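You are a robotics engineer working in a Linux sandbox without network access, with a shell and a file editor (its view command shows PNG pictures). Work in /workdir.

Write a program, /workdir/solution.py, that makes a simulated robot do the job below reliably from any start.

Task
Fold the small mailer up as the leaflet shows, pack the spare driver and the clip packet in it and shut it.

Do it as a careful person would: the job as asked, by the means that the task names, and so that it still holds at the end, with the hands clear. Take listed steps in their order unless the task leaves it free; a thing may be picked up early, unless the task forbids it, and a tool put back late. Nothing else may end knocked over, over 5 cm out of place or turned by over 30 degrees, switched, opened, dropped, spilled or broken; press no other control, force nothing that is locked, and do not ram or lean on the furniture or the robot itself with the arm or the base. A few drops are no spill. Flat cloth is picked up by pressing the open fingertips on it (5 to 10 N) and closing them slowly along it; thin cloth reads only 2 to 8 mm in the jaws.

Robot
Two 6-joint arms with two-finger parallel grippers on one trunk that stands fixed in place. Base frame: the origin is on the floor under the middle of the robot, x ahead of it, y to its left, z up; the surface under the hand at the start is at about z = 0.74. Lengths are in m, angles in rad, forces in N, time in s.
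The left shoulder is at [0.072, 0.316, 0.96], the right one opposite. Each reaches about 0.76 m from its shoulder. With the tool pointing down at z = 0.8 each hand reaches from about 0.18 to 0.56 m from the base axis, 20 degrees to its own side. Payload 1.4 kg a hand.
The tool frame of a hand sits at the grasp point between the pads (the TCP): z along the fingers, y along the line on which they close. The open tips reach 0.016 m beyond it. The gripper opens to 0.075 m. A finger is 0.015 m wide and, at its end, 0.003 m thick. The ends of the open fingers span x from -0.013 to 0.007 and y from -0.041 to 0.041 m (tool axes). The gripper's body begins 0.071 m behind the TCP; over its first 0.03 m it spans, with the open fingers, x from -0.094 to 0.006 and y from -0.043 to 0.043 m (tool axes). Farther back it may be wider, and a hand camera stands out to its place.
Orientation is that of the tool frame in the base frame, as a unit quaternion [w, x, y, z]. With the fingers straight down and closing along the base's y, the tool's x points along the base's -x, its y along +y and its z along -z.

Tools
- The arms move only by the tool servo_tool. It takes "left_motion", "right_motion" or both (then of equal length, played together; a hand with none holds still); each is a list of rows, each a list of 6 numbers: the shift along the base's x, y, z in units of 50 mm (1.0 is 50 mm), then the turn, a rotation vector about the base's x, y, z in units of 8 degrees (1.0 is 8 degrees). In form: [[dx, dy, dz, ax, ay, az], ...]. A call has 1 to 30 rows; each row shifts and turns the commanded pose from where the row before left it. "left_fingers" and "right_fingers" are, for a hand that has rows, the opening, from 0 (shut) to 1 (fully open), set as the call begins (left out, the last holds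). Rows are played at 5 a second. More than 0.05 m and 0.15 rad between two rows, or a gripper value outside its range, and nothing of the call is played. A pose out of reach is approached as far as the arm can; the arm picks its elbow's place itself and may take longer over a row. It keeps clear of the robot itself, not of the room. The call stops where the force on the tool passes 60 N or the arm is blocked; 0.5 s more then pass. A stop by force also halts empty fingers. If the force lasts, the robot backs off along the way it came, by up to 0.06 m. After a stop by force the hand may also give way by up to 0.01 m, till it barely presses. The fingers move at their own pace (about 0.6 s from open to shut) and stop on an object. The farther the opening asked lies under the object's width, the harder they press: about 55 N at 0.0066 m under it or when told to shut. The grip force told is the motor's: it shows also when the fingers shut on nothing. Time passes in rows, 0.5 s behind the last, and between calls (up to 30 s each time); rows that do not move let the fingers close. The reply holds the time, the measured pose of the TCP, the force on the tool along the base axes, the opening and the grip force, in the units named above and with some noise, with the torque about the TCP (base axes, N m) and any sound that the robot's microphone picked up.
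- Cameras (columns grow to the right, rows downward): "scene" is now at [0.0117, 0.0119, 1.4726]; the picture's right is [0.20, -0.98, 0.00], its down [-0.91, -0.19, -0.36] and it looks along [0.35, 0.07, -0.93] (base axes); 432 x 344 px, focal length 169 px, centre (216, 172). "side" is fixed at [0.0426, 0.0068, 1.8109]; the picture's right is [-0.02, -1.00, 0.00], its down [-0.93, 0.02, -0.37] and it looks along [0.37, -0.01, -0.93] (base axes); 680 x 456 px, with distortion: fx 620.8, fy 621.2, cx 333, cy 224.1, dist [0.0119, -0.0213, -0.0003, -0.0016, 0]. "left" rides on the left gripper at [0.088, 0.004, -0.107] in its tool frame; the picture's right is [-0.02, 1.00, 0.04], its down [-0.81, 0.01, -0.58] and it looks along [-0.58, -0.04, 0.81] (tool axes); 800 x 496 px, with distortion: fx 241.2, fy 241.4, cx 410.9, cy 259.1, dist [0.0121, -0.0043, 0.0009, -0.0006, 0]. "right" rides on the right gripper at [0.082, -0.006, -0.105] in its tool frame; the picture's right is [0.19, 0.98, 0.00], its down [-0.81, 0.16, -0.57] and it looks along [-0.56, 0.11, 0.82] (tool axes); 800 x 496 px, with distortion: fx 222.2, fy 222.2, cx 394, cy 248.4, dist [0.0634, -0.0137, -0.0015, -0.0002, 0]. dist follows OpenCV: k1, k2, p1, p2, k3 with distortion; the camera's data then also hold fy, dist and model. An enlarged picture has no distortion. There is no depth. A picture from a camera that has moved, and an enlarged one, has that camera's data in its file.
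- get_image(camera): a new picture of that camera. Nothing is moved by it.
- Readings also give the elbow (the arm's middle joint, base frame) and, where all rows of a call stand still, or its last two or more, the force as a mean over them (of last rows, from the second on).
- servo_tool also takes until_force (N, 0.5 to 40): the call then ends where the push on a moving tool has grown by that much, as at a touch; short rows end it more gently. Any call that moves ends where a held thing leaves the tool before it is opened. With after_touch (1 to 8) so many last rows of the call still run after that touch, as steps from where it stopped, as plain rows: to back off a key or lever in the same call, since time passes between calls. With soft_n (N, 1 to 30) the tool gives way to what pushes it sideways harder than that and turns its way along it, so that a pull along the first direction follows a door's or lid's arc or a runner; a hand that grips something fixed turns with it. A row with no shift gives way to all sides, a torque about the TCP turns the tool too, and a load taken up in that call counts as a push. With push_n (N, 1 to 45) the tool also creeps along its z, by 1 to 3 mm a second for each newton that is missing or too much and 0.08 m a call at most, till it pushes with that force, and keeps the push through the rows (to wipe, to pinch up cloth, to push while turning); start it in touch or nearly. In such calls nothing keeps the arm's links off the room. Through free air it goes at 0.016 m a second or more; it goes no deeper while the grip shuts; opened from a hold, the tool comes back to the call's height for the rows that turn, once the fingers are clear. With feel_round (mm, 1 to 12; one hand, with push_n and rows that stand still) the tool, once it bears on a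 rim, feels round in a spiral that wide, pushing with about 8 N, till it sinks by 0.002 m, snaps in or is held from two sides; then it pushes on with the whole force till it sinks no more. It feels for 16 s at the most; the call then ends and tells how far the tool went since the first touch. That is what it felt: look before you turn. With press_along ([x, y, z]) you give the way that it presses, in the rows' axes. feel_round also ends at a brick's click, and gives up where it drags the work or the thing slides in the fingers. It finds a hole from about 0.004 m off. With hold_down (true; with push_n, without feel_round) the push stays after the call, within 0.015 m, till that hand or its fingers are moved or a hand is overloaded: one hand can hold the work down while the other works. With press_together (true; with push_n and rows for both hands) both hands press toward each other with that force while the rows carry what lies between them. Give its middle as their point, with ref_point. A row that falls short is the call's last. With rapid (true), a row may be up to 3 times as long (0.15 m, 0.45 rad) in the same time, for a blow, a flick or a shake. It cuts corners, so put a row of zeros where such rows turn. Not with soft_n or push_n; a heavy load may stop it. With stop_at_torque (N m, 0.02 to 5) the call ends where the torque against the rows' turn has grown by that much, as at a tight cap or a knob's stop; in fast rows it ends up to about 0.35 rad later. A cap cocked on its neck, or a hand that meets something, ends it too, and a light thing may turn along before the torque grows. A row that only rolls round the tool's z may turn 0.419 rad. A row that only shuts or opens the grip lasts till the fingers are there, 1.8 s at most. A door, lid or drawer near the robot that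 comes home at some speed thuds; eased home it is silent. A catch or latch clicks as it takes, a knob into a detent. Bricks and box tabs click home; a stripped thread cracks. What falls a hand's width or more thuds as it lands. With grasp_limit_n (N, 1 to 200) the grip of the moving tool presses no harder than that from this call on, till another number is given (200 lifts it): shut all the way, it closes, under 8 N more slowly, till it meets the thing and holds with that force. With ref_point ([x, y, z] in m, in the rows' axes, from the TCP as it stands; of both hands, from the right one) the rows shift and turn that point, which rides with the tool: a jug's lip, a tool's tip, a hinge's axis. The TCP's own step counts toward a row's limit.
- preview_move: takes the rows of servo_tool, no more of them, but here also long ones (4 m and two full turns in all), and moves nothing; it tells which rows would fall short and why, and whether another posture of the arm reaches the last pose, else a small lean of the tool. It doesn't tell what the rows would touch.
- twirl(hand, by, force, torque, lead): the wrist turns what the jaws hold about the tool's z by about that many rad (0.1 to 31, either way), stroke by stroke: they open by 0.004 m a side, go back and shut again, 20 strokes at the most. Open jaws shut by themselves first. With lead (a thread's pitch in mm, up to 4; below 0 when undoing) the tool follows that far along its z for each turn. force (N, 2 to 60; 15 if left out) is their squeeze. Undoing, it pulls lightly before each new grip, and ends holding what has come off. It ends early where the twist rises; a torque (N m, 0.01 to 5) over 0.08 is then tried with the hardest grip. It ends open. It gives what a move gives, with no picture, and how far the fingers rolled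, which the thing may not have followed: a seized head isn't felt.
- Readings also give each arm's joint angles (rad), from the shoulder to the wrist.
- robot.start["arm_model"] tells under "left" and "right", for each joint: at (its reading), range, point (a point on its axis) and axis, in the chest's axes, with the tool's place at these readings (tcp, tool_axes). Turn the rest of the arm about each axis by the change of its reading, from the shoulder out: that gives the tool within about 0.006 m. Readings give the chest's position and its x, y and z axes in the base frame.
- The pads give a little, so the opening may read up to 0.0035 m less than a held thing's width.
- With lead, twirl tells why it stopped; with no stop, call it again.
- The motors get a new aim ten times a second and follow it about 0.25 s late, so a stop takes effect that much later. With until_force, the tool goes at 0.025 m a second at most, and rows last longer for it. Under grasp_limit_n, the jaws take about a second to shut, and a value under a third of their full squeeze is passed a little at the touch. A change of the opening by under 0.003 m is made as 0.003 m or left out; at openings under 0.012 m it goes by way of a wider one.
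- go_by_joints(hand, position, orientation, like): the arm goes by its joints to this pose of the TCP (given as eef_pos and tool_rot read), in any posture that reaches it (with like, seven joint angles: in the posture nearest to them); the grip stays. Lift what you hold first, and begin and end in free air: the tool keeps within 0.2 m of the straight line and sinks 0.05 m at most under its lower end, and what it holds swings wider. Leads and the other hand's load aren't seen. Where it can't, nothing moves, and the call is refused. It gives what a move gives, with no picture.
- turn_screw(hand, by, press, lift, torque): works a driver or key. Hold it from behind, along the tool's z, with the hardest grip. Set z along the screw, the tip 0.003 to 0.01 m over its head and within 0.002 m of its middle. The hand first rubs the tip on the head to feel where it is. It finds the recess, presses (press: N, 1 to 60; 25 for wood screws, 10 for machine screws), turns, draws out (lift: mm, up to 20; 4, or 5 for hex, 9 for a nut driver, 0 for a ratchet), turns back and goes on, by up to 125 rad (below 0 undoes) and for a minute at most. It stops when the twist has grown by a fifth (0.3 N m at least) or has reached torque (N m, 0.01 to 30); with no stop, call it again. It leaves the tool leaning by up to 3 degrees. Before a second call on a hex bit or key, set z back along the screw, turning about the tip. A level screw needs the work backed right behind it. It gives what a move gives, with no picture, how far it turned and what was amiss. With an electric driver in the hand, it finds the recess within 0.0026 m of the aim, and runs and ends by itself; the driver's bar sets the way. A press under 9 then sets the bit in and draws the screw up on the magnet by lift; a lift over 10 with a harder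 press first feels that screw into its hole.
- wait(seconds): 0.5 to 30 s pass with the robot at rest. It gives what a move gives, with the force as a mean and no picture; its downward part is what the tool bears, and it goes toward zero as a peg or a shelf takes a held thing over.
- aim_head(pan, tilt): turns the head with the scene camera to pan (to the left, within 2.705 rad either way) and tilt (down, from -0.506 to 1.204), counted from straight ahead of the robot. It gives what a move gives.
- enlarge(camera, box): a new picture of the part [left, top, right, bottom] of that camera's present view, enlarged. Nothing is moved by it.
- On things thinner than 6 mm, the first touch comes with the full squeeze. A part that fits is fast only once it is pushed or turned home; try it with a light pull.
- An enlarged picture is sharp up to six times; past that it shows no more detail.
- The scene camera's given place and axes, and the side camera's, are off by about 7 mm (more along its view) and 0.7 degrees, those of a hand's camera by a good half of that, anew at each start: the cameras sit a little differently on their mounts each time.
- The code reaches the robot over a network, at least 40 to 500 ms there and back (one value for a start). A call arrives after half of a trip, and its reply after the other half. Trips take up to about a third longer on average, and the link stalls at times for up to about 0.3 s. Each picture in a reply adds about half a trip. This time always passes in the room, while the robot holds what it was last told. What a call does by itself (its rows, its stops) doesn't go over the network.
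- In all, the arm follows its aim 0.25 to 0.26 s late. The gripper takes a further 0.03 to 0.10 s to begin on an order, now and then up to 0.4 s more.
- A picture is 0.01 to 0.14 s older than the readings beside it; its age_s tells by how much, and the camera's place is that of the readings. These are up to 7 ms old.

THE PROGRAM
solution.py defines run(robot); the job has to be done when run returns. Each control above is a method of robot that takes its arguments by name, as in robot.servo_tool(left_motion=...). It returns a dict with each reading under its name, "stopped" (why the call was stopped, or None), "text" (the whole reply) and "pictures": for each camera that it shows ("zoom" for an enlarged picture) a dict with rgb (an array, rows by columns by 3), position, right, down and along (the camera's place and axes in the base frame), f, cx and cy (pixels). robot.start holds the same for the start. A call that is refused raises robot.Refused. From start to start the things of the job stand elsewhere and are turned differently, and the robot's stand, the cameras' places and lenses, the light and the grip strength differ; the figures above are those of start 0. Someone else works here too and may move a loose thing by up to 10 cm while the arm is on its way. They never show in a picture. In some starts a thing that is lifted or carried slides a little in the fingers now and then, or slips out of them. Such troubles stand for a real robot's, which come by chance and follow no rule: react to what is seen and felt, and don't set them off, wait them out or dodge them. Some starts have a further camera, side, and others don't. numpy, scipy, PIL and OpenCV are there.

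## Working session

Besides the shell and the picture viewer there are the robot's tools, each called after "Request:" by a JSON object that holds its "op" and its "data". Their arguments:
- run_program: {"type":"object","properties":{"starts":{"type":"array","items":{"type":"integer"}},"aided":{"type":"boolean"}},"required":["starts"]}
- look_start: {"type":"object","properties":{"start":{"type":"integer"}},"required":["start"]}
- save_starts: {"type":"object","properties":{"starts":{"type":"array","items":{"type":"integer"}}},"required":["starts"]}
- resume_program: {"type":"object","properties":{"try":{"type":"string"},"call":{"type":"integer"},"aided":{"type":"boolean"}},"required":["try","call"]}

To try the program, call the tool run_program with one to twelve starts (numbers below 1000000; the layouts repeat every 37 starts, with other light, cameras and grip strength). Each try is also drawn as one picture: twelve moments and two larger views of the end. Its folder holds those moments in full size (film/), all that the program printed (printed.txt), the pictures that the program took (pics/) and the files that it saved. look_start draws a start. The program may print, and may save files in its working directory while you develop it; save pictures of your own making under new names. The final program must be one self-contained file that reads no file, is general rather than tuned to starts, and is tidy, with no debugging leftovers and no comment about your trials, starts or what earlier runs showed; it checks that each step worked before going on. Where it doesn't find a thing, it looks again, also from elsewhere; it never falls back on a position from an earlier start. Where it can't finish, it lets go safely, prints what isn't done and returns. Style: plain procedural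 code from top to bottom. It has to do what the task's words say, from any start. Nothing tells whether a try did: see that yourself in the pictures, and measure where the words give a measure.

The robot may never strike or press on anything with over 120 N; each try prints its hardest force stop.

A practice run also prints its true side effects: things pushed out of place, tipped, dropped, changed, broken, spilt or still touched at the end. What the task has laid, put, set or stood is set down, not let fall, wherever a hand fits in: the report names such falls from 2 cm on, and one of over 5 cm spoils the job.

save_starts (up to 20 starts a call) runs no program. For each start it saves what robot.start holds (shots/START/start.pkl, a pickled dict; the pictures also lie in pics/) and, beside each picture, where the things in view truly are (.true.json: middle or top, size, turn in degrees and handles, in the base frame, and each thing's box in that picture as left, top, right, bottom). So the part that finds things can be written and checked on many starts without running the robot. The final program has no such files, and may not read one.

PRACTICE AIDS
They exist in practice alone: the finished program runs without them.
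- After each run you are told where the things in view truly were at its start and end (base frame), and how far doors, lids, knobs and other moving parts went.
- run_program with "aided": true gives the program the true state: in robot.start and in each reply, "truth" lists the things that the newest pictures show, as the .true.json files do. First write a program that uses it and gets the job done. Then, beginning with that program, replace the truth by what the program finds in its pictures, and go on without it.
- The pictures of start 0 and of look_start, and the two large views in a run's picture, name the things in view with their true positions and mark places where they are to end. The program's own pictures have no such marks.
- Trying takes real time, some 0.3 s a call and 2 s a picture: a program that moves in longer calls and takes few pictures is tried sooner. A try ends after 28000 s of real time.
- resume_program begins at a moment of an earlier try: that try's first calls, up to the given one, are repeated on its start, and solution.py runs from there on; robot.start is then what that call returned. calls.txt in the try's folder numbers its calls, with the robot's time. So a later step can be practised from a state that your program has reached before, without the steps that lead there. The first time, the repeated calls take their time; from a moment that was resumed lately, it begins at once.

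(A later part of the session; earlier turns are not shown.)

```bash
cd /workdir; cat dev/lib0.py dev/kin.py
```

```text
import numpy as np, cv2, pickle, time
from scipy.spatial.transform import Rotation as Rot
np.set_printoptions(precision=4,suppress=True,linewidth=200)
S={}
LOG=[]
def log(*a):
    with open('log.txt','a') as f: print(*a,file=f)
def pose(p,R):
    T=np.eye(4); T[:3,:3]=R; T[:3,3]=p; return T
def rot(v): return Rot.from_rotvec(np.array(v,float)).as_matrix()
def rvec(R): return Rot.from_matrix(R).as_rotvec()
def read(r,h):
    q=r[h+'_tool_rot']; return pose(r[h+'_eef_pos'],Rot.from_quat([q[1],q[2],q[3],q[0]]).as_matrix())
def init(robot):
    S['robot']=robot; S['r']=robot.start; S['n']=0
    S['cmd']={h:read(robot.start,h) for h in ('left','right')}
    LOG.append(('start',{},strip(robot.start),None))
def strip(r):
    d={k:v for k,v in r.items() if k!='pictures'}
    d['pictures']={c:{k:v for k,v in p.items() if k!='rgb'} for c,p in r.get('pictures',{}).items()}
    return d
def call(name,**k):
    r=getattr(S['robot'],name)(**k); S['n']+=1
    if 'left_eef_pos' in r: S['r']=r
    LOG.append((name,k,strip(r),{h:S['cmd'][h].copy() for h in S['cmd']}))
    if r.get('stopped'): S['cmd']={h:read(r,h) for h in S['cmd']}
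    S['last']=r
    for l in r['text'].split('\n'):
        if name not in('enlarge','preview_move') and not l.startswith(('left_','right_','chest','head','clock','taken','left joints allow','right joints allow')): log('TEXT',S['n'],l[:160])
    return r
def save(): pickle.dump(LOG,open('log.pkl','wb'))
def rows_to(A,B,n):
    d=np.r_[(B[:3,3]-A[:3,3])/0.05,rvec(B[:3,:3]@A[:3,:3].T)/np.radians(8)]/n
    return [d.tolist()]*n
def move(paths,step=0.03,astep=0.12,rest=0,**kw):
    paths={h:(p if isinstance(p,list) else [p]) for h,p in paths.items()}
    rows={h:[] for h in paths}
    for i in range(max(len(p) for p in paths.values())):
        tg={h:p[min(i,len(p)-1)] for h,p in paths.items()}
        n=max(max(np.linalg.norm(tg[h][:3,3]-S['cmd'][h][:3,3])/step,np.linalg.norm(rvec(tg[h][:3,:3]@S['cmd'][h][:3,:3].T))/astep) for h in tg)
        n=max(1,int(np.ceil(n-1e-6)))
        for h in tg:
            rows[h]+=rows_to(S['cmd'][h],tg[h],n); S['cmd'][h]=tg[h].copy()
    for h in rows: rows[h]+=[[0]*6]*rest
    N=len(rows[h])
    for a in range(0,N,30):
        r=call('servo_tool',**{h+'_motion':rows[h][a:a+30] for h in rows},**kw)
        if r['stopped']: break
        if 'out of reach' in r['text']: raise SystemExit
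    return r
DOWN=np.diag([-1.,1,-1])
def tool(az,lean,roll=0):
    # fingers point toward azimuth az, leaning from straight down; roll 0: camera under/behind
    return rot([0,0,np.radians(az)])@rot([0,-np.radians(lean),0])@DOWN@rot([0,0,np.radians(roll)])
def truth(r=None):
    r=r or S.get('last') or S['r']
    return {t['name'].replace('small mailer ','').replace('small ',''):t for t in r['truth']}
def angles(r=None):
    return {k:t['now'] for k,t in truth(r).items() if 'now' in t and abs(t['now'])>0.5}
def boxT():
    m=truth()['mailer']; return pose(m['centre'],rot([0,0,np.radians(m['yaw'])]))
def project(c,P):
    d=np.atleast_2d(P)-c['position']; x=d@np.array(c['right'])/(d@np.array(c['along'])); y=d@np.array(c['down'])/(d@np.array(c['along']))
    return np.c_[c['cx']+c['f']*x,c['cy']+c.get('fy',c['f'])*y]
def zoom(cam,P,size,c=None):
    c=c or S.get(cam) or S['robot'].start['pictures'][cam]
    u,v=project(c,np.array(P))[0]; H,W=c['rgb'].shape[:2]
    w=size*c['f']/np.linalg.norm(np.array(P)-c['position'])/2; hh=w*H/W
    u=np.clip(u,w,W-w); v=np.clip(v,hh,H-hh)
    return call('enlarge',camera=cam,box=[int(u-w),int(v-hh),int(u+w),int(v+hh)])
SIDE={'left':1,'right':-1}
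LIMITS=np.array([[-2.58,2.58],[-1.53,2.05],[0.33,3.05],[-1.53,1.53],[-1.53,1.53],[-2.05,2.05]])
def rot(v):
    return cv2.Rodrigues(np.array(v,float))[0]
def rx(a): c,s=np.cos(a),np.sin(a); return np.array([[1,0,0],[0,c,-s],[0,s,c]])
def ry(a): c,s=np.cos(a),np.sin(a); return np.array([[c,0,s],[0,1,0],[-s,0,c]])
def rz(a): c,s=np.cos(a),np.sin(a); return np.array([[c,-s,0],[s,c,0],[0,0,1]])
def chain(h,q):
    p0=np.array([.06,.3*SIDE[h],.96]); R=rz(q[0]); n=R[:,1]
    p1=p0+.02*R[:,0]; p2=p1+.264*(R@ry(q[1]))[:,2]; p3=p2+.2523*(R@ry(q[1]+q[2]-.2402))[:,2]
    R=R@ry(q[1]+q[2]+q[3]); a4=R[:,0]; p4=p3+.074*R[:,2]
    R=R@rx(q[4])@rz(q[5])
    return pose(p4+R@[.044,0,.1662],R),np.array([p0,p1,p2,p3,p4,p4]),np.array([[0,0,1],n,n,n,a4,R[:,2]])
def joints(h,T):
    w=T[:3,3]-T[:3,:3]@[.044,0,.1662]-[.06,.3*SIDE[h],.96]
    q0=np.arctan2(w[1],w[0]); R=rz(-q0)@T[:3,:3]
    pitch=np.arctan2(R[0,2],R[2,2])%(2*np.pi); q4=-np.arcsin(np.clip(R[1,2],-1,1)); q5=np.arctan2(R[1,0],R[1,1])
    r=np.hypot(w[0],w[1])-.02-.074*np.sin(pitch); z=w[2]-.074*np.cos(pitch)
    e=np.arccos(np.clip((r*r+z*z-.264**2-.2523**2)/(2*.264*.2523),-1,1))
    q1=np.arctan2(r,z)-np.arctan2(.2523*np.sin(e),.264+.2523*np.cos(e))
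    return np.array([q0,q1,e+.2402,pitch-q1-e-.2402,q4,q5])
def margin(h,T):
    q=joints(h,T); return min((q-LIMITS[:,0]).min(),(LIMITS[:,1]-q).min())
def weight_torques(h,q):
    T,P,A=chain(h,q); g=P[4]+.04*A[5]
    C=np.array([(P[1]+P[2])/2,(P[2]+P[3])/2,(P[3]+P[4])/2,g,.7*g+.3*T[:3,3]]); W=9.8*np.array([1.3,1,.45,.4,.6])
    out=np.zeros(6)
    for j in range(1,6):
        m=W[j-1:]@(C[j-1:]-P[j]); out[j]=m[0]*A[j][1]-m[1]*A[j][0]
    return out
CAL_SD=np.r_[[.012]*3,[.035]*3,[.005]*3,[.007]*3,.001,.001,.003,.003,[.004]*3,[.006]*3]
CAL0=np.r_[np.zeros(12),.001,.0018,.0055,.0055,np.zeros(6)]
def true_of(h,T,y=None,pre=None):
    y=S['cal'][h] if y is None else y
    if pre is None:
        q=joints(h,T); pre=q,weight_torques(h,q),inv(chain(h,q)[0])@T
    q,g,rest=pre
    o=np.array([.06,.3*SIDE[h],.92]); R=rot(y[9:12])
    return pose(y[6:9]+o-R@o,R)@chain(h,q+y[:6]+np.r_[0,y[12:16],0]*g)[0]@rest
def cmd_of(h,T):
    C=T
    for _ in range(3): C=C@inv(true_of(h,C))@T
    return C
FLEX=np.array([.001,.001,.0018,.0055,.0055,.0055])
def where(h):
    T=read(S['r'],h); y=S['cal'][h].copy(); y[:6]-=FLEX*KP*(joints(h,S['cmd'][h])-joints(h,T))
    return true_of(h,T,y)
def hand(p,az,lean,roll=0,at=(0,0,0)):
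    R=tool(az,lean,roll); return pose((np.array(p,float)-R@(np.array(at,float)+[0,0,17.5]))/1000,R)
def tip(h,at=(0,0,0)): return ap(inv(S['B'])@where(h),(np.array(at)+[0,0,17.5])/1000)*1000
KP=np.array([80,80,80,10,10,10.])
def aim(h,w):
    T,F,at=(w+((0,0,0),))[:3] if isinstance(w,tuple) else (w,None,None)
    C=cmd_of(h,S['B']@T)
    if F is not None:
        q=joints(h,C); _,P,A=chain(h,q)
        C=chain(h,q+np.cross(A,ap(C,np.add(at,[0,0,16])/1000)-P)@(S['B'][:3,:3]@F)*(1/KP+FLEX))[0]
    return C
def resume(robot,st):
    init(robot); S['B']=np.array(st['B']); S['cal']={h:np.array(st['cal'][h]) for h in SIDE}; S['cmd']={h:np.array(st['cmd'][h]) for h in SIDE}
    S['side']=call('get_image',camera='side')['pictures']['side']
    S['scene']=call('get_image',camera='scene')['pictures']['scene']
def sind(a): return np.sin(np.radians(a))
def cosd(a): return np.cos(np.radians(a))
def go(paths,**kw):
    P={h:[aim(h,T) for T in (p if isinstance(p,list) else [p])] for h,p in paths.items()}
    G=S.setdefault('gap',{h:S['r'][h+'_finger_gap'] for h in SIDE})
    for h in P:
        if h+'_fingers' in kw: G[h]=kw[h+'_fingers']*.075
        m=[margin(h,T) for T in P[h]]
        if min(m)<.02: log('REACH',S['n']+1,h,np.argmin(m),round(min(m),2),joints(h,P[h][np.argmin(m)]).round(2))
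        m=[body_gap(h,T,G[h]) for T in P[h]]
        if min(m)<.022: log('BODY',S['n']+1,h,np.argmin(m),round(min(m)*1000))
    Q={h:[aim(h,T[0] if isinstance(T,tuple) else T) for T in (p if isinstance(p,list) else [p])] for h,p in paths.items()}
    N=S.setdefault('nom',dict(S['cmd'])) if 'DRY' in globals() else {h:read(S['r'],h) for h in SIDE}
    m=[arm_gap(*[Q[h][min(i,len(Q[h])-1)] if h in Q else N[h] for h in SIDE],G['left'],G['right']) for i in range(max(map(len,Q.values())))]
    m2=[arm_gap(*[T if k==h else N[k] for k in SIDE],G['left'],G['right']) for h in P for T in P[h]]
    if min(m+m2)<.015: log('ARMS',S['n']+1,np.argmin(m),round(min(m)*1000),'cmd',np.argmin(m2),round(min(m2)*1000))
    for h in Q:
        if 'DRY' in globals():
            hit={}
            for i,(U,V) in enumerate(zip([N[h]]+Q[h],Q[h])):
                for t in (.25,.5,.75,1):
                    W=true_of(h,pose(U[:3,3]*(1-t)+t*V[:3,3],rot(t*rvec(V[:3,:3]@U[:3,:3].T))@U[:3,:3]))
                    for (d,k),n,lim in zip(clearance(h,W,G[h]*1000,S.get('A',{})),'fb',(0,8)):
                        if d<lim and d<hit.get(n+':'+k,(99,))[0]: hit[n+':'+k]=round(d),i
            if hit: log('HIT',S['n']+1,h,hit)
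        N[h]=Q[h][-1]; z=[]
        for T in Q[h]:
            C,r=balls(h,true_of(h,T),G[h]); z.append((C[:,2]-r)[8:].min()-S['B'][2,3])
        if min(z)<0: log('TABLE',S['n']+1,h,np.argmin(z),round(min(z)*1000))
    return move(P,**kw)
def at(p,cam,lx=0,ly=0,off=(0,0,0)):
    R=rot(np.radians([-ly,lx,0]))@rz(np.radians(cam))@np.diag([1.,-1,-1])
    return pose((np.array(p,float)-R@np.add(off,[0,0,17.5]))/1000,R)
OTHER={'left':'right','right':'left'}
def mirror(w):
    if isinstance(w,list): return [mirror(v) for v in w]
    if isinstance(w,tuple): return (mirror(w[0]),np.multiply(w[1],[-1,1,1]))+tuple(np.multiply(v,[1,-1,1]) for v in w[2:])
    return np.diag([-1.,1,1,1])@w@np.diag([1.,-1,1,1])
def who(h): return OTHER[h] if S.get('flip') else h
def act(h,path=None,other=None,jaws=None,ojaws=None,**kw):
    h=who(h)
    P={k:mirror(p) if S.get('flip') else p for k,p in ((h,path),(OTHER[h],other)) if p is not None}
    if jaws is not None: kw[h+'_fingers']=jaws/75
    if ojaws is not None: kw[OTHER[h]+'_fingers']=ojaws/75
    return go(P,**kw)
L,R='left','right'
TIPF=np.array([[.0055,-.001,.015],[.0055,.001,.015]])
def find_tips(c,M,gap):
    lum=cv2.GaussianBlur(c['rgb'].astype(np.float32).mean(2),(0,0),.7); out=[]
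    for s in (-1,1):
        p=pix(c,ap(M,[[.005,s*(gap/2+.001),.015],[.0,s*(gap/2+.002),.0]])); d=p[0]-p[1]; d/=np.linalg.norm(d); e=np.array([d[1],-d[0]])
        k=c['f']/250
        a=np.arange(-30,22,.25)*k; b=np.arange(-24,24,.25)*k
        im=samp(lum,p[0]+a[:,None,None]*d+b[None,:,None]*e)
        lo=np.percentile(im[:60],8); hi=np.median(im[130:])
        if hi-lo<20 or im[170:].std()>12: return None
        n,lab=cv2.connectedComponents((im<(lo+hi)/2).astype(np.uint8))
        if not lab[0].any(): return None
        m=lab==np.bincount(lab[0][lab[0]>0]).argmax()
        i,j=np.nonzero(m); t=i>=i.max()-4
        out.append(p[0]+a[i.max()]*d+b[j[t]].mean()*e)
    return np.array(out)
def observe_flat(h):
    c=call('get_image',camera=h)['pictures'][h]; T=read(S['r'],h); X=inv(T)@camT(c)
    M,(P,e,n),res=fit_flat(c,inv(where(h)@X@tw(S['cal'][h][16:]))@S['B'])
    f=lambda x: np.sum((pix(c,ap(tw(x)@M,P))-e)*n,1)
    Jm=np.array([(f(d*1e-5)-f(np.zeros(6)))/1e-5 for d in np.eye(6)]).T
    cov=inv(Jm.T@Jm)*1.0+np.diag([.0002]*3+[.0008]*3)**2
    q=joints(h,T); g=S['r'][h+'_finger_gap']
    o=dict(h=h,T=T,X=X,M=M,W=np.linalg.cholesky(inv(cov)).T,pre=(q,weight_torques(h,q),inv(chain(h,q)[0])@T),tips=find_tips(c,inv(X),g),gap=g,c={k:c[k] for k in ('f','fy','cx','cy','dist')})
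    log('flat',h,len(P),res,None if o['tips'] is None else o['tips'].ravel())
    return o
def calibrate(obs):
    B0=S['B']
    tp={h:np.median([o['tips'] for o in obs if o['h']==h and o['tips'] is not None],0) for h in SIDE}
    def res(x):
        B=B0@tw([*x[:3],0,0,x[3]]); out=[x[:4]/[.02,.02,.01,.05]]
        for h,y in zip(SIDE,(x[4:26],x[26:])):
            out.append(y/CAL_SD); y=y+CAL0; K=tw(y[16:])
            for o in obs:
                if o['h']==h:
                    D=inv(true_of(h,o['T'],y,o['pre'])@o['X']@K)@B@inv(o['M'])
                    out.append(o['W']@np.r_[D[:3,3],D[2,1],D[0,2],D[1,0]]); k=o
            out.append((pix(k['c'],ap(inv(k['X']@K),TIPF+np.outer([-1,1],[0,k['gap']/2,0])))-tp[h]).ravel()/.4)
        return np.concatenate(out)
    r=least_squares(res,np.zeros(48),x_scale=.01,max_nfev=6)
    S['B']=B0@tw([*r.x[:3],0,0,r.x[3]]); S['cal']={'left':r.x[4:26]+CAL0,'right':r.x[26:]+CAL0}
    log('cal cost',r.cost,len(r.fun),r.x[:4])
def state():
    return 'STATE='+repr({'B':S['B'].tolist(),'cal':{h:S['cal'][h].tolist() for h in SIDE},'cmd':{h:S['cmd'][h].tolist() for h in SIDE}})
def show(*hs):
    for h in hs:
        T=read(S['r'],h); C=S['cmd'][h]; m=truth(S['r'])['mailer'] if 'truth' in S['r'] else {'centre':0,'yaw':0,'tilt':0}
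        log(S['n'],h[0],'tip',tip(h,S.get('at',{}).get(h,(0,0,0))).round(1),'F',(np.array(S['r'].get(h+'_mean force',S['r'][h+'_force']))@S['B'][:3,:3]).round(1),m['centre'],m['yaw'],m['tilt'],angles(S['r']) if 'truth' in S['r'] else '')
def snap(p=(0,0,30),size=.4,cam='side'): return zoom(cam,ap(S['B'],np.array(p)/1000),size)
def push(h):
    T=read(S['r'],h); q=joints(h,T); _,P,A=chain(h,q); w=1/np.array([.5,.5,.5,.06,.06,.06])
    return np.linalg.lstsq(np.cross(A,ap(T,[0,0,.016])-P)*w[:,None],KP*(joints(h,S['cmd'][h])-q)*w,rcond=None)[0]@S['B'][:3,:3]
def balls(h,T,gap=.075,rail=.038):
    q=joints(h,T); _,P,A=chain(h,q); g=gap/2
    L=[(0,s*(g+.001),.010,.006) for s in (-1,1)]+[(-.006,s*(g+.003),-.008,.011) for s in (-1,1)]+[(x,s*(g+.007),-.03,.012) for s in (-1,1) for x in (-.005,-.028)]+[(x,s*(g+.01),-.055,.016) for s in (-1,1) for x in (-.01,-.035,-.06)]
    L+=[(x,y,-.085,.024) for x in (-.015,-.044,-.073) for y in (-rail,0,rail)]+[(-.044,0,z,.032) for z in (-.11,-.135,-.166)]+[(.02,0,-.11,.016),(.05,0,-.115,.016),(.085,0,-.115,.018)]
    L=np.array(L)
    return np.r_[ap(T,L[:,:3]),[P[4]-.035*A[4],P[4]-.068*A[4],P[3],(P[3]+P[4])/2]+[P[3]+(P[2]-P[3])*t for t in (.2,.4,.6,.8,1)]],np.r_[L[:,3],.035,.036,.04,.035,[.035]*4,.045]
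def body_gap(h,T,gap=.075):
    C,r=balls(h,T,gap)
    return (np.hypot(np.maximum(C[:,0]-.15,0),np.maximum(C[:,2]-.85,0))-r).min()
def arm_gap(Tl,Tr,gl=.075,gr=.075):
    (A,a),(B,b)=balls('left',Tl,gl),balls('right',Tr,gr)
    return (np.linalg.norm(A[:,None]-B,axis=2)-a[:,None]-b).min()
```

```bash
cd /workdir; cat dev/mail.py dev/steps.py
```

```text
# panel: parent, hinge point (flat, mm), direction away from the hinge
PANELS={'front':('floor',(0,-51.5),(0,-1)),'back':('floor',(0,51.5),(0,1)),'lid':('back',(0,109.4),(0,1)),'tuck':('lid',(0,209),(0,1))}
for n,s in (('L',-1),('R',1)):
    PANELS.update({'fear'+n:('front',(84.8*s,-81),(s,0)),'bear'+n:('back',(84.8*s,81),(s,0)),'outer'+n:('floor',(88.3*s,0),(s,0)),'top'+n:('outer'+n,(146.4*s,0),(s,0)),'inner'+n:('top'+n,(153*s,0),(s,0)),'wing'+n:('lid',(77*s,157.5),(s,0))})
TN={'front wall':'front','back wall':'back','lid':'lid','tuck flap':'tuck'}
for n,w in (('L','left'),('R','right')):
    TN.update({w+' front ear':'fear'+n,w+' back ear':'bear'+n,w+' outer wall':'outer'+n,w+' wall top':'top'+n,w+' inner wall':'inner'+n,w+' lid wing':'wing'+n})
def panel(name,A):
    if name=='floor': return np.eye(4)
    parent,p,d=PANELS[name]; R=rot(np.radians(A.get(name,0))*np.array([d[1],-d[0],0])); p=np.array([*p,0])
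    return panel(parent,A)@pose(p-R@p,R)
def tang():
    S.setdefault('A',{}).update({TN[k]:t['now'] for k,t in truth().items() if 'now' in t}); return S['A']
def truebox():
    t=truth(); A=tang(); B=boxT(); P=[(0,0)]; Q=[t['mailer']['centre'][:2]]
    for k,v in t.items():
        if 'pivot' in v and all(p=='floor' or any(TN.get(j)==p for j in t) for p in [PANELS[TN[k]][0]]) and TN[k][:4] not in('wing','tuck'):
            P.append(ap(panel(TN[k],A),[*PANELS[TN[k]][1],0])[:2]/1000); Q.append(v['pivot'][:2])
    P=np.array(P)@[1,1j]; Q=np.array(Q)@[1,1j]
    z=np.sum((Q-Q.mean())*np.conj(P-P.mean()))+.003*(B[0,0]+1j*B[1,0]); z/=abs(z); c=Q.mean()-z*P.mean()
    return pose([c.real,c.imag,S.setdefault('tz',B[2,3])],rz(np.angle(z)))
def retruth():
    B=S['G']@truebox(); D=inv(S['B'])@B; S['B']=B
    if np.abs(D[:2,3]).max()>.001 or abs(D[1,0])>.01: log('moved',(D[:2,3]*1000).round(1),round(np.degrees(D[1,0]),1))
def state():
    return 'STATE='+repr({'A':S.get('A',{}),'tz':float(S['tz']),'gap':S['gap'],'G':S['G'].tolist(),'B':S['B'].tolist(),'cal':{h:S['cal'][h].tolist() for h in SIDE},'cmd':{h:S['cmd'][h].tolist() for h in SIDE},'n':S['n']})
def resume(robot,st):
    init(robot); S.update(st); S['G']=np.array(st['G']); S['B']=np.array(st['B']); S['cal']={h:np.array(st['cal'][h]) for h in SIDE}; S['cmd']={h:np.array(st['cmd'][h]) for h in SIDE}
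    S['scene']=call('get_image',camera='scene')['pictures']['scene']
def mark(name): log('MARK',name,S['n'],state())
def show(*hs):
    hs=[who(h) for h in hs]; old=dict(S.get('shown',{})); A=tang(); S['shown']=dict(A); D=inv(S['B'])@S['G']@truebox()
    log(S['n'],*[f"{h[0]} {tip(h,S.get('at',{}).get(h,(0,0,0))).round(1)} F{(np.array(S['r'].get(h+'_mean force',S['r'][h+'_force']))@S['B'][:3,:3]).round(1)} g{S['r'][h+'_finger_gap']*1000:.1f}" for h in hs],
        'box',(D[:2,3]*1000).round(),round(np.degrees(D[1,0]),1),truth()['mailer']['tilt'] or '',' '.join(f'{k}={v}' for k,v in A.items() if abs(v-old.get(k,0))>.6))
def snap(p=(0,0,30),size=.4,cam='scene'): return zoom(cam,ap(S['B'],np.array(p)/1000),size)
def on(name,A,x,y,z=0): return ap(panel(name,A),[x,y,z])
def normal(name,A): return panel(name,A)[:3,2]
def dry(**A):
    if 'DRY' in globals(): S['A'].update(A)
def up(T,z): return pose([0,0,z/1000],np.eye(3))@T
def press(h,T,F):
    act(h,[up(T,30),up(T,6)]); act(h,[T,(T,[0,0,-3])],step=.006); act(h,[(T,[0,0,-f]) for f in (F/3,F*2/3,F)],step=.015); S['held']=T,F; retruth()
def unpress(h,z=40):
    T,F=S['held']
    act(h,[(T,[0,0,-f]) for f in (F*2/3,F/3,3)],step=.02)
    act(h,[(T,[0,0,3]),up(T,z)],step=.012); retruth()
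def pry(h,p,d,cam,g,top,N=12,D=34,side=0):
    d=np.array(d); s=np.sign(d@[sind(cam),-cosd(cam)]); e=np.array([cosd(cam),sind(cam)])*side
    def f(l,z,w=0,F=0,n=0): return (at([*p,z],cam,*(d*l+e),(0,-s*(g+w)/2,0)),[*(-d*n),-F],(0,-s*g*(.5 if l<2 else .2),0))
    S['at']={who(h):(0,-s*g/2*(-1 if S.get('flip') else 1),0)}
    act(h,[f(3,70),f(3,10)],jaws=min(75,g+11),grasp_limit_n=200)
    act(h,[f(3,1),f(3,1,0,5)],step=.006)
    act(h,[f(3,1,0,5)],jaws=g,rest=1)
    act(h,[f(3,1,0,D/2),f(3,1,0,D)],step=.015)
    act(h,[f(3,1,0,D,N/3)],jaws=0,grasp_limit_n=N,rest=3)
    for a in np.linspace(0,top,5)[1:]:
        act(h,[f(3-b,1,0,D,N/3) for b in (a-top/8,a)],step=.01)
    show(h)
    call('wait',seconds=2)
    act(h,[f(3-a,1,0,D/2)],jaws=min(75,g+12),grasp_limit_n=200)
    act(h,[f(3-a,1,12),f(8-a,25,12),f(0,80)],step=.02); show(h); retruth(); S['at']={}
def turn(goal):
    T=at([-68,-53,36],180,-25,0); B=S['B']
    act(R,at([-100,-330,150],180,0,-10))
    act(L,up(T,50),jaws=40); act(L,T); act(L,T,jaws=0,grasp_limit_n=15,rest=4); show(L)
    a=rvec(goal[:3,:3]@B[:3,:3].T)
    act(L,[inv(B)@pose(B[:3,3]*(1-t)+t*goal[:3,3],rot(a*t)@B[:3,:3])@T for t in np.linspace(0,1,17)[1:]],rest=1)
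    STATE['B']=S['B']=goal; show(L)
    act(L,T,jaws=40,grasp_limit_n=200,rest=1); act(L,up(T,60)); show(L); retruth()
def aside(h): act(h,at([-190*SIDE[h],-30,120],270,-20*SIDE[h],-20))
def nm(n): return n+('R' if S.get('flip') else 'L')
EAR={-1:((210,-5,-38),(200,-15,-38),(220,-35,-30),(255,-48,-18),(265,-55,-13)),1:((243,-52,2),(243,-53,7),(245,-55,8),(270,-55,-22),(270,-55,-30))}
def ears():
    act(R,at([30,-5,100],0,25,-12),at([-170,-110,110],240,-25,-25),jaws=0,ojaws=0)
    press(R,at([25,0,2],0,25,-12),18)
    for n,s,w in (('fear',-1,'front'),('bear',1,'back')):
        def f(a,k=1,r=35):
            A={w:np.interp(a,[-50,0,90,135],[82,87,87,84]),n+'L':a}
            return at(on(n+'L',A,-84.8-r,s*(51.5+11),-5),*[np.interp(a,[-40,0,45,90,135],v) for v in zip(*EAR[s])]),normal(n+'L',A)*1.5*k
        act(L,[at([x,s*y,z],*((210,-10,-30) if s<0 else (260,-52,-5))) for x,y,z in ((-160,90,40),(-135,102,25),(-110,98,12))])
        for a in (0,45,90,135):
            dry(**{nm(n):a}); act(L,[f(a-30),f(a-15),f(a)],step=.012); show(L); need(nm(n),a-22)
        dry(**{nm(n):148}); act(L,f(147+4*s,1.3),step=.012); call('wait',seconds=5); show(L)
        act(L,[f(a,0) for a in (130,110,85,65)]+[at([-160,0,40],270,-50,-15)],step=.02); dry(**{nm(n):86}); show(L)
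def nudge_front():
    f=lambda x,y,z=45:at([x,y,z],180,-25,-20)
    act(L,[at([-190,-90,100],225,-25,-20),f(-150,-100),f(-70,-100),f(-70,-75)],jaws=0); act(L,[f(-70,-58),(f(-70,-55),[0,1.5,0])],step=.008); show(L)
    act(L,[f(-70,-100),f(-150,-100),at([-190,-90,100],225,-25,-20)])
def nudge():
    f=lambda a,x=-114:at(on('wingL',{'back':a},x,168,-7),270,-55,-15)
    act(L,[at([-190,0,110],270,-45,-15),f(52,-170),f(52)]); act(L,[f(70),(f(93),[0,-1,0])],step=.015); show(L); dry(back=86); act(L,[f(72),f(72,-180)]); show(L)
def lift():
    def f(x,z,l,F=0): return at([x,-22,z],270,-l,0,(0,2,0)),np.array([.5,0,.8])*F
    act(L,[f(-240,50,40),f(-230,4,54)],jaws=0); act(L,[f(-204,1,54)],step=.012); show(L)
    act(L,[f(x,z,l,1) for x,z,l in ((-198,15,56),(-187,35,60),(-172,55,62),(-152,75,62),(-125,90,62),(-95,97,55))],step=.01); show(L); need(nm('outer'),50)
    call('wait',seconds=4); dry(**{nm('outer'):35,nm('inner'):20})
    act(L,[f(x,z,l) for x,z,l in ((-125,90,55),(-200,55,65))]); show(L)
def crease():
    def f(o,e,out=0):
        p=on('outerL',{'outerL':o},-146.4,-15,0)+out*np.array([-cosd(e),0,sind(e)])
        return pose(p/1000,ry(np.radians(e-90)))@at([0,0,0],270,0,-28)
    o,e=35,55
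    act(L,[f(o,e-20,90),f(o,e,80)],jaws=36); act(L,f(o,e),step=.015)
    act(L,f(o,e),jaws=0,rest=2); show(L)
    act(L,[f(o,e) for o,e in ((33,70),(30,85),(24,100),(17,113))],step=.008); show(L)
    call('wait',seconds=6); show(L)
    act(L,[f(24,100),f(32,90)],step=.008)
    act(L,f(32,90),jaws=30,rest=1); act(L,f(32,88,80)); show(L); dry(**{nm('outer'):32,nm('inner'):15,nm('top'):45}); retruth()
def rollpose(x,z,l,g=44,F=(0,0,0)):
    T=at([0,0,0],270,0,-28,(0,g/2,0)); return pose([x/1000,-.004,z/1000],ry(-np.radians(l)))@T,np.array(F),(0,-g/2,0)
def hold():
    T=at([46,-7,2],340,25,-21); act(R,up(T,90),jaws=0); press(R,T,18)
def roll():
    f=rollpose; sg=-1 if S.get('flip') else 1; S['at']={who(L):(0,22*sg,0)}
    act(L,[f(-190,110,30),f(-175,20,66),f(-135,12,68),f(-124,21,66,F=(.5,0,.5)),f(-110,35,60,F=(1,0,0))],jaws=44,step=.012); show(L); dry(**{nm('outer'):90,nm('inner'):90,nm('top'):90}); need(nm('outer'),45)
    act(L,[f(-89,40,50,F=(2,0,0)),f(-89,40,30,F=(2,0,0)),f(-89,38,22,F=(1.5,0,-2))],step=.008); show(L)
    act(L,[f(-89,30,16,F=(1.5,0,-2)),f(-89,24,12,F=(1.5,0,-3)),f(-89.5,7,7,F=(1,0,-3))],step=.008); show(L); S['at']={}
    act(L,f(-89.5,7,1,32,F=(.5,0,-1)),jaws=32,rest=1)
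    act(L,f(-89.8,7,-1,26),jaws=0,grasp_limit_n=30,rest=3); show(L)
    for l in (9,0,8,0,7,0):
        g=S['r'][who(L)+'_finger_gap']*1000
        if g<10.5 and l: break
        act(L,f(-89.8,7,l,max(g-6,9.6)),astep=.05,rest=1); show(L)
    act(L,f(-90,10,6,10),jaws=55,grasp_limit_n=200,rest=2); show(L)
    act(L,pose([0,-.02,0],np.eye(3))@f(-90,90,10,10)[0])
def seat():
    T=at([-83,-3,61],190,-8,-19); f=lambda P,**k:act(L,P,mirror(P),**k)
    f([up(T,30)],jaws=0,ojaws=0); f([up(T,6),T,(T,[0,0,-6]),(T,[0,0,-14])],step=.008,rest=2); show(L,R)
    f([(T,[0,0,-4]),up(T,10),up(T,40)],step=.015); show(L)
def overfold(h,f,s):
    for F in (6,8,10,12,14,16,18):
        p=tip(who(h)); a=np.degrees(np.arctan2(p[2],s*p[1]-51.5))+1
        if a>145.5: break
        act(h,f(a+4,F),step=.012,rest=2); show(h)
    call('wait',seconds=5); show(h)
def back():
    act(R,at([60,10,80],180,0,-40),jaws=0)
    press(R,at([60,10,2],180,0,-40,(0,-2,0)),18)
    fork=lambda p,l:at(p,180,0,l,(0,37.5,0))
    act(L,[fork([20,290,50],60),fork([20,272,8],69)],jaws=75)
    act(L,[fork([20,235,3],69),(fork([20,200,4],69),[0,-1,0]),(fork([20,180,6],69),[0,-1.5,.5])],step=.012)
    def g(a,k=1): B={'back':a}; return fork(on('back',B,20,178,-1.5),np.interp(a,[15,75],[69,38])),normal('back',B)*k*1.5
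    act(L,[g(a) for a in np.arange(7.5,76,7.5)],step=.015); show(L); need('back',55); dry(back=32)
    call('wait',seconds=2)
    act(L,[g(a,0) for a in (60,45,33)]+[fork(on('back',{'back':33},20,280,-1.5),60)],step=.025); show(L)
    unpress(R,20)
    press(R,at([55,-100,2],170,0,-52,(0,-2,0)),22)
    def f(a,F):
        r=np.interp(a,[40,90,130],[105,60,54]); B={'back':a}; return at(on('back',B,40,51.5+r,-2.5),180,0,np.interp(a,[90,145],[62,45]),(0,-2,0)),normal('back',B)*F*50/r
    act(L,[at([40,260,60],180,0,62),f(25,0)],jaws=0)
    for a in (60,100,140):
        dry(back=a); act(L,[f(b-2,b/30) for b in (a-30,a-20,a-10,a)],step=.015); show(L)
    dry(back=150); act(L,f(140,5)); overfold(L,f,1); dry(back=87)
    act(L,[f(a,0) for a in (145,130,110,90,70,55)],step=.02); show(L)
    unpress(R,60)
    act(L,[at([20,200,120],180,0,40),at([-100,200,200],180,0,10)])
def front():
    pry(R,(40,-47),(0,-1),180,62.4,34,side=10); dry(front=12)
    act(R,at([48,-190,70],180,0,-50),jaws=0); act(L,[at([-190,160,140],180,-10,0),at([-170,0,100],180,-22,0),at([-15,8,50],180,-24,-7)])
    press(L,at([-15,15,2],180,-24,-7),32)
    def f(a,k=1):
        B={'front':a}; return at(on('front',B,48,-51.5-45,-2.5),180,np.interp(a,[60,120],[0,11]),np.interp(a,[15,45,120,160],[-54,-62,-58,-43]),(0,2,0)),normal('front',B)*k
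    act(R,[at([48,-130,3],180,0,-54),at([48,-105,1],180,0,-54)],step=.015)
    for G in (((25,3),(45,4.5),(65,4.7)),((90,4.7),(110,4.7),(130,5),(140,5.5))):
        dry(front=G[-1][0]); act(R,[f(a-d,F) for a,F in G for d in (9,0)],step=.012); show(R); need('front',G[-1][0]-15)
    overfold(R,f,-1)
    act(R,[f(a,0) for a in (145,130,110,90,70,55)]+[at([30,-150,80],180,0,-50)],step=.02); show(R); dry(front=87,back=78)
    S['held']=at([-15,15,2],180,-24,6),20; act(L,(S['held'][0],[0,0,-20]),step=.015); show(L); unpress(L,60)
def need(k,v):
    if 'DRY' not in globals() and tang()[k]<v: log('FAILED',k,tang()[k]); snap((0,0,40),.5); raise SystemExit
```

```bash
cd /workdir; bash dev/st.sh 060 roll; cat dev/f13.py dev/f14.py dev/f15.py dev/clear.py dev/plan.py dev/p2.py dev/dry.py dev/vis0.py dev/ecal.py
```

```text
runs/060_start14
def run(robot):
    resume(robot,STATE)
    back(); snap((0,0,60),.5); mark('back'); front(); snap((0,0,60),.5); mark('front')
    turn(S['G']@pose([.42,0,S['tz']],rz(-np.pi/2))); aside(L); aside(R)
    for S['flip'] in (False,True):
        pry(L,(-142,-22),(-1,0),270,66.7,38,side=15); aside(L); dry(**{nm('inner'):18})
    mark('spry')
    S['flip']=False; ears(); unpress(R,80); aside(R); aside(L)
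    S['flip']=True; ears(); snap((0,0,40),.5); mark('ears')
    lift(); unpress(R,80); aside(R); crease(); aside(L); mark('crease')
    roll(); aside(L); snap((0,0,40),.5); mark('roll')
def run(robot):
    resume(robot,STATE)
    S['flip']=False; ears(); unpress(R,80); aside(R); aside(L)
    S['flip']=True; ears(); snap((0,0,40),.5); mark('ears')
    lift(); unpress(R,80); aside(R); crease(); aside(L); mark('crease')
    roll(); aside(L); snap((0,0,40),.5); mark('roll')
def run(robot):
    resume(robot,STATE); S['flip']=True; S['held']=at([52,-2,2],260,3,-29),18
    unpress(R,70); aside(R); S['flip']=False
    hold(); lift(); unpress(R,70); aside(R); crease(); aside(L); mark('crease')
    hold(); roll(); unpress(R,90); mark('roll'); seat(); aside(L); aside(R); snap((0,0,60),.5); mark('seat')
def _polys():
    sym=lambda L:L+[(-x,y) for x,y in L[::-1]]
    P={'floor':sym([(88,-51),(88,51)]),'front':sym([(84.8,-109.4),(84.8,-51.5)]),'back':sym([(84.8,51.5),(84.8,109.4)]),'lid':sym([(77,109.4),(77,209)]),'tuck':sym([(72.4,209),(72.4,242),(66,254),(53,260.7)])}
    for n,s in (('L',-1),('R',1)):
        e=[(84.8,54.8),(132,54.8),(132,91),(106.8,105.8),(85,107.2)]
        for k,L in {'bear':e,'fear':[(x,-y) for x,y in e],'outer':[(88.3,-52.9),(146.4,-52.9),(146.4,52.9),(88.3,52.9)],'top':[(146.4,-48.7),(153,-48.5),(153,48.5),(146.4,48.7)],'inner':[(153,-48.5),(208.7,-45.6),(208.7,45.6),(153,48.5)],'wing':[(77,112.3),(92.6,116.7),(110,131.5),(125.9,154.4),(125.9,184.7),(77,202.6)]}.items(): P[k+n]=[(s*x,y) for x,y in L]
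    return {k:np.array(v,float) for k,v in P.items()}
POLY=_polys()
def pdist(Q,O):
    d=np.roll(O,-1,0)-O; v=Q[:,None,:2]-O; t=np.clip((v*d).sum(2)/(d*d).sum(1),0,1)
    cr=d[:,0]*v[...,1]-d[:,1]*v[...,0]; inside=(cr>=0).all(1)|(cr<=0).all(1)
    return np.hypot(np.linalg.norm(v-t[...,None]*d,axis=2).min(1)*~inside,Q[:,2])-1.5
FP=np.array([(x,y,17.5-t) for t in np.arange(10,72,3.) for x in (6,-t*.46,-6-.93*t) for y in (0,np.interp(t,[0,28,70],[2.5,7,24]))])
def clearance(h,W,g,A):
    Bi=inv(S["B"]); C,r=balls(h,W,g/1000,.026); C=ap(Bi,C[14:])*1000; r=r[14:]*1000
    F=ap(Bi@W,np.r_[(FP+[0,g/2,0]),(FP+[0,g/2,0])*[1,-1,1]]/1000)*1000
    f=[(F[:,2].min()+1.5,'table')]; b=[((C[:,2]-r).min()+1.5,'table')]; X=np.r_[F,C]
    for k,O in POLY.items():
        T=panel(k,A)
        if T[2,2]>.999 and abs(T[2,3])<1: continue
        d=pdist((X-T[:3,3])@T[:3,:3],O); f.append((d[:len(F)].min(),k)); b.append(((d[len(F):]-r).min(),k))
    return min(f),min(b)
import itertools,sys
for f in ('lib0','vis0','kin','mail'): exec(open(f'/workdir/dev/{f}.py').read())
exec(open('/workdir/dev/clear.py').read())
S['cal']={h:np.zeros(22) for h in SIDE}
def place(x,y,yaw): S['B']=pose([x,y,.742],rz(np.radians(yaw)))
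def check(h,w,A,g,other=None,og=0):
    T=w[0] if isinstance(w,tuple) else w; W=S['B']@T
    m=margin(h,W)
    if m<0: return {'J':m*100}
    C=aim(h,w) if isinstance(w,tuple) else W
    o={'J':min(m,margin(h,C))*100,'plate':body_gap(h,C,g/1000)*1000-12}
    c=clearance(h,W,g,A); o.update({'f:'+c[0][1]:c[0][0]*4+8,'b:'+c[1][1]:c[1][0]})
    if other is not None:
        O=S['B']@(other[0] if isinstance(other,tuple) else other)
        o['arm']=min(arm_gap(*((X,O,g/1000,og/1000) if h=='left' else (O,X,og/1000,g/1000))) for X in (W,C))*1000-3
    return o
def score(h,frames,g,other=None,og=0,floor=-1e9):
    out={}
    for fr in frames:
        for k,v in check(h,fr[0],fr[1],fr[2] if len(fr)>2 else g,other,og).items(): out[k]=min(v,out.get(k,1e9))
        if min(out.values())<floor: break
    return out
def fmt(o): return ' '.join(f'{k}={v:.0f}' for k,v in sorted(o.items(),key=lambda t:t[1])[:4])
def search(h,fn,grids,g=0,other=None,og=0,top=3,name=''):
    R=[]; G=list(itertools.product(*grids)); np.random.default_rng(0).shuffle(G)
    for p in G:
        o=score(h,fn(*p),g,other,og,R[top-1][0] if len(R)>=top else -1e9); R.append((min(o.values()),p,o)); R.sort(key=lambda r:-r[0]); R=R[:top]
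    for s,p,o in R: print(name,h[0],[int(v) for v in p],fmt(o))
    return R[0][1]
exec(open('plan.py').read()); exec(open('steps.py').read())
place(.42,0,-90); H=rollpose(-89.8,7,-1,26)[0]
A=dict(front=88,back=90,tuck=20,innerR=18,fearR=90,bearR=90,fearL=90,bearL=90,outerL=90,topL=60,innerL=30)
for p in ((52,-2,260,4,-29),(48,0,0,28,-15),(48,0,330,25,-20),(50,-8,300,18,-24)):
    T=at([*p[:2],2],*p[2:]); print(p,fmt(score('right',[((T,[0,0,-18]),A)],0,H,20)))
    (P,a),(Q,b)=balls('left',S['B']@H,.02),balls('right',S['B']@T,0); D=np.linalg.norm(P[:,None]-Q,axis=2)-a[:,None]-b; print(np.unravel_index(D.argmin(),D.shape))
search('right',lambda x,y,c,lx,ly:[((at([x,y,2],c,lx,ly),[0,0,-18]),A)],[(30,40,50),(-10,5),range(280,381,20),range(15,46,10),range(-30,1,10)],other=H,og=20,top=6)
import sys,os,pickle,glob,numpy as np
os.chdir('/tmp')
g={}; exec(open('/workdir/solution.py').read(),g)
st=pickle.load(open('/workdir/shots/16/start.pkl','rb'))
from scipy.spatial.transform import Rotation as Rot
class Fake:
    Refused=Exception
    def __init__(s): s.start=dict(st); s.start.update(s.tr()); s.gap={'left':0,'right':0}
    def tr(s):
        B=np.linalg.inv(g['STATE']['G'])@g['STATE']['B'] if 'G' in g['STATE'] else g['pose']([.42,0,.745],g['rz'](-np.pi/2))
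        return {'truth':[{'name':'small mailer','centre':B[:3,3].tolist(),'yaw':np.degrees(np.arctan2(B[1,0],B[0,0])),'tilt':0}]}
    def __getattr__(s,n):
        def f(**k):
            r=dict(st); r.update(s.tr()); r['text']='clock'; r['stopped']=None; r['pictures']=dict(st['pictures'],zoom=st['pictures']['scene'])
            for h in ('left','right'):
                if h+'_fingers' in k: s.gap[h]=k[h+'_fingers']*.075
                T=g['S']['cmd'][h]; r[h+'_eef_pos']=T[:3,3]; r[h+'_tool_rot']=np.roll(Rot.from_matrix(T[:3,:3]).as_quat(),1); r[h+'_mean force']=[0,0,0]; r[h+'_finger_gap']=s.gap[h]
            return r
        return f
g['log']=lambda *a: print(*a) if str(a[0]) in('REACH','BODY','ARMS','TABLE','HIT') else None
g['DRY']=True
g['run'](Fake()); print('calls',g['S']['n'])
import numpy as np, cv2
from scipy.optimize import least_squares
from scipy.ndimage import map_coordinates
HALF=[(0,-98.3),(5.5,-99.8),(9.6,-103.9),(11.1,-109.4),(84.8,-109.4),(85,-107.2),(106.8,-105.8),(132.1,-91.2),(132.1,-58.8),(128,-54.8),(84.8,-54.8),(84.8,-51.5),(88.2,-51.5),(94,-52.9),(146.3,-52.9),(146.3,-48.7),(208.7,-45.6),(208.7,-10.2),(211.9,-7.8),(211.9,7.8),(208.7,10.2),(208.7,45.6),(146.3,48.7),(146.3,52.9),(94,52.9),(88.2,51.5),(84.8,51.5),(84.8,54.8),(128,54.8),(132.1,58.8),(132.1,91.2),(106.8,105.8),(85,107.2),(84.8,109.4),(77,109.4),(77,112.3),(85.5,113.6),(92.6,116.7),(101.4,122.8),(110,131.5),(120,144.6),(125.9,154.4),(125.9,184.7),(77,202.6),(77,209),(72.4,209),(72.4,238.5),(71,246.5),(66.2,254),(58.7,259.1),(50.7,260.7)]
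OUT=np.array(HALF+[(-x,y) for x,y in HALF[:0:-1]])/1000
def outline_samples(step=0.004):
    P=[];N=[]
    loops=[OUT]+[np.array([(c-2.35,-10.9),(c-2.35,10.9),(c+2.35,10.9),(c+2.35,-10.9)])/1000 for c in (-81.6,81.6)]
    for O in loops:
        for a,b in zip(O,np.roll(O,-1,0)):
            l=np.linalg.norm(b-a)
            if l<0.005 or abs(a[0]+b[0])>0.42: continue
            n=max(1,int(l/step)); t=(np.arange(n)+.5)/n
            P+=list(a+np.outer(t,b-a)); N+=[((b-a)[1]/l,-(b-a)[0]/l)]*n
    P=np.array(P);N=np.array(N)
    return np.c_[P,np.full(len(P),.0015)],np.c_[N,np.zeros(len(P))]
OP,ON=outline_samples()
def camT(c):
    R=np.c_[c['right'],c['down'],c['along']]; u,_,vt=np.linalg.svd(R)
    return pose(c['position'],u@vt)
def pix(c,Q):
    z=np.maximum(Q[:,2],1e-3); x=Q[:,0]/z; y=Q[:,1]/z
    if c.get('dist') is not None:
        k1,k2,p1,p2,k3=c['dist']; r=np.minimum(x*x+y*y,4.5); g=1+r*(k1+r*(k2+r*k3))
        x,y=x*g+2*p1*x*y+p2*(r+2*x*x),y*g+p1*(r+2*y*y)+2*p2*x*y
    return np.c_[c['cx']-.5+c['f']*x,c['cy']-.5+c.get('fy',c['f'])*y]
def ap(T,P): return np.asarray(P)@T[:3,:3].T+T[:3,3]
def tw(x): return pose(x[:3],rot(x[3:6]))
inv=np.linalg.inv
def samp(im,uv): return map_coordinates(im,[uv[...,1],uv[...,0]],order=1,mode='nearest')
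def flat_edges(c,M,reach):
    if 'feat' not in c:
        a=c['rgb'].astype(np.float32); c['feat']=cv2.GaussianBlur(a[...,0]-a[...,2],(0,0),0.8); c['lum']=cv2.GaussianBlur(a.mean(2),(0,0),1)
        lvl=np.median(c['lum'][c['feat']>np.percentile(c['feat'],97)*.7])
        dark=cv2.morphologyEx((c['lum']<.6*lvl).astype(np.uint8),cv2.MORPH_OPEN,np.ones((7,7),np.uint8))
        c['occ']=cv2.dilate(dark,np.ones((9,9),np.uint8)).astype(np.float32)
    Q=ap(M,OP); uv=pix(c,Q); t=pix(c,ap(M,OP+1e-4*np.cross([0,0,1],ON)))-uv
    n=np.c_[t[:,1],-t[:,0]]; n/=np.linalg.norm(n,axis=1)[:,None]+1e-12
    o=np.sum(n*(pix(c,ap(M,OP+1e-3*ON))-uv),1); n*=np.sign(o)[:,None]
    H,W=c['feat'].shape
    narrow=(np.abs(OP[:,0])<.131)&(np.abs(OP[:,1])<.056)
    ok=(Q[:,2]>.02)&(uv[:,0]>4)&(uv[:,0]<W-5)&(uv[:,1]>4)&(uv[:,1]<H-5)&(np.hypot(Q[:,0],Q[:,1])<1.9*Q[:,2])&(~narrow|((np.abs(o)>1.5)&(reach<6)))
    s=np.arange(-reach,reach+.01,.5); G=uv[:,None]+s[None,:,None]*n[:,None]
    g=samp(c['feat'],G-n[:,None])-samp(c['feat'],G+n[:,None])
    k=np.clip(g.argmax(1),1,len(s)-2); i=np.arange(len(k))
    a,b,d=g[i,k-1],g[i,k],g[i,k+1]
    off=s[k]+.5*np.clip(.5*(a-d)/np.minimum(a-2*b+d,-1e-6),-1,1)
    e=uv+off[:,None]*n
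    ok&=(b>12)&(samp(c['occ'],e)<.1)
    return OP[ok],e[ok],n[ok]
def fit_flat(c,M,reaches=(30,20,12,6,3,2.5)):
    for reach in reaches:
        P,e,n=flat_edges(c,M,reach)
        f=lambda x: np.sum((pix(c,ap(tw(x)@M,P))-e)*n,1)
        r=least_squares(lambda x:np.r_[f(x),x[:3]/.01*(reach/3),x[3:]/.1],np.zeros(6),loss='cauchy',f_scale=max(.4,reach/6),x_scale=.01)
        M=tw(r.x)@M
    res=np.sum((pix(c,ap(M,P))-e)*n,1)
    return M,(P,e,n),np.median(np.abs(res))
def fk(m,q):
    T=np.eye(4)
    for a,p,d in zip(m['axis'],m['point'],np.array(q)-m['at']):
        a=np.array(a,float)
        if not a.any(): continue
        R=rot(a/np.linalg.norm(a)*d); T=T@pose(p-R@np.array(p),R)
    u,_,vt=np.linalg.svd(np.array(m['tool_axes']).T)
    return pose([0,0,.96],np.eye(3))@T@pose(m['tcp'],u@vt)
def drag(goal):
    Z=pose([0,0,S['tz']],np.eye(3))
    for k in range(6):
        B=truebox(); D=inv(goal)@B; a=-np.arctan2(D[1,0],D[0,0]); c=ap(B,[0,.05,0]); d=ap(goal,[0,.05,0])-c
        log('drag',d,np.degrees(a))
        if np.linalg.norm(d)<.008 and abs(a)<.05: break
        a=np.clip(a,-1,1); S['B']=Z
        def spot(h,t,z): return hand(1000*np.r_[(c+t*d+rz(a*(t-.5))@[0,.085*SIDE[h],0])[:2],0]+[0,0,z],-40*SIDE[h],18,0)
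        def way(h,t):
            v=spot(h,t+.01,0)[:3,3]-spot(h,t,0)[:3,3]; return v/np.linalg.norm(v)
        go({h:[spot(h,0,50),spot(h,0,10)] for h in SIDE},left_fingers=0,right_fingers=0)
        go({h:[spot(h,0,0),(spot(h,0,0),[0,0,-5])] for h in SIDE},step=.01); z={h:tip(h)[2] for h in SIDE}
        e={h:where(h)[:3,3]-(Z@spot(h,0,z[h]))[:3,3] for h in SIDE}
        put=lambda h,t:pose(e[h],np.eye(3))@spot(h,t,z[h])
        go({h:[(put(h,t),way(h,t)*3+[0,0,-5]) for t in np.linspace(0,1,7)] for h in SIDE},step=.012,rest=1)
        log([(where(h)[:3,3]-(Z@put(h,1))[:3,3])*1000 for h in SIDE],S['r']['left_force'],S['r']['right_force'])
        go({h:[(inv(Z)@where(h),[0,0,-5]),inv(Z)@where(h),pose([0,0,.05],np.eye(3))@inv(Z)@where(h)] for h in SIDE},step=.015)
def run(robot):
    init(robot); S['cal']={h:CAL0.copy() for h in SIDE}
    home={h:pose([.32,.35*s,.95],tool(0,0)) for h,s in SIDE.items()}
    move(home)
    call('aim_head',pan=0,tilt=1.0); S['scene']=call('get_image',camera='scene')['pictures']['scene']
    k=np.sign(truebox()[0,0]); drag(pose([.42,-.07*k,S['tz']],rz(np.pi/2*(1-k))))
    move(home,left_fingers=1,right_fingers=1); S['gap']={h:.075 for h in SIDE}
    B=S['B']=truebox(); V=inv(B)@pose([.42,-.02*k,S['tz']],rz(-np.pi/2))
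    obs=[]
    for h,s in SIDE.items():
        for p,az,lean,roll in [([-60,-30,90],60,10,0),([-70,-10,50],60,0,70),([-40,20,60],55,45,80),([-50,20,60],10,35,0),([-50,30,60],95,35,0),([-40,40,60],35,50,-80),([-70,-10,50],60,0,-70)]:
            go({h:V@hand([s*p[0],p[1],p[2]],90+s*(az-90),lean,s*roll)},rest=1)
            if 'DRY' not in globals(): obs.append(observe_flat(h))
        move({h:home[h]})
    if 'DRY' in globals(): return
    calibrate(obs); S['G']=S['B']@inv(B)
    call('get_image',camera='scene')
    call('wait',seconds=.5)
    mark('cal')
    save()MARK roll 300 STATE={'A': {'fe
```

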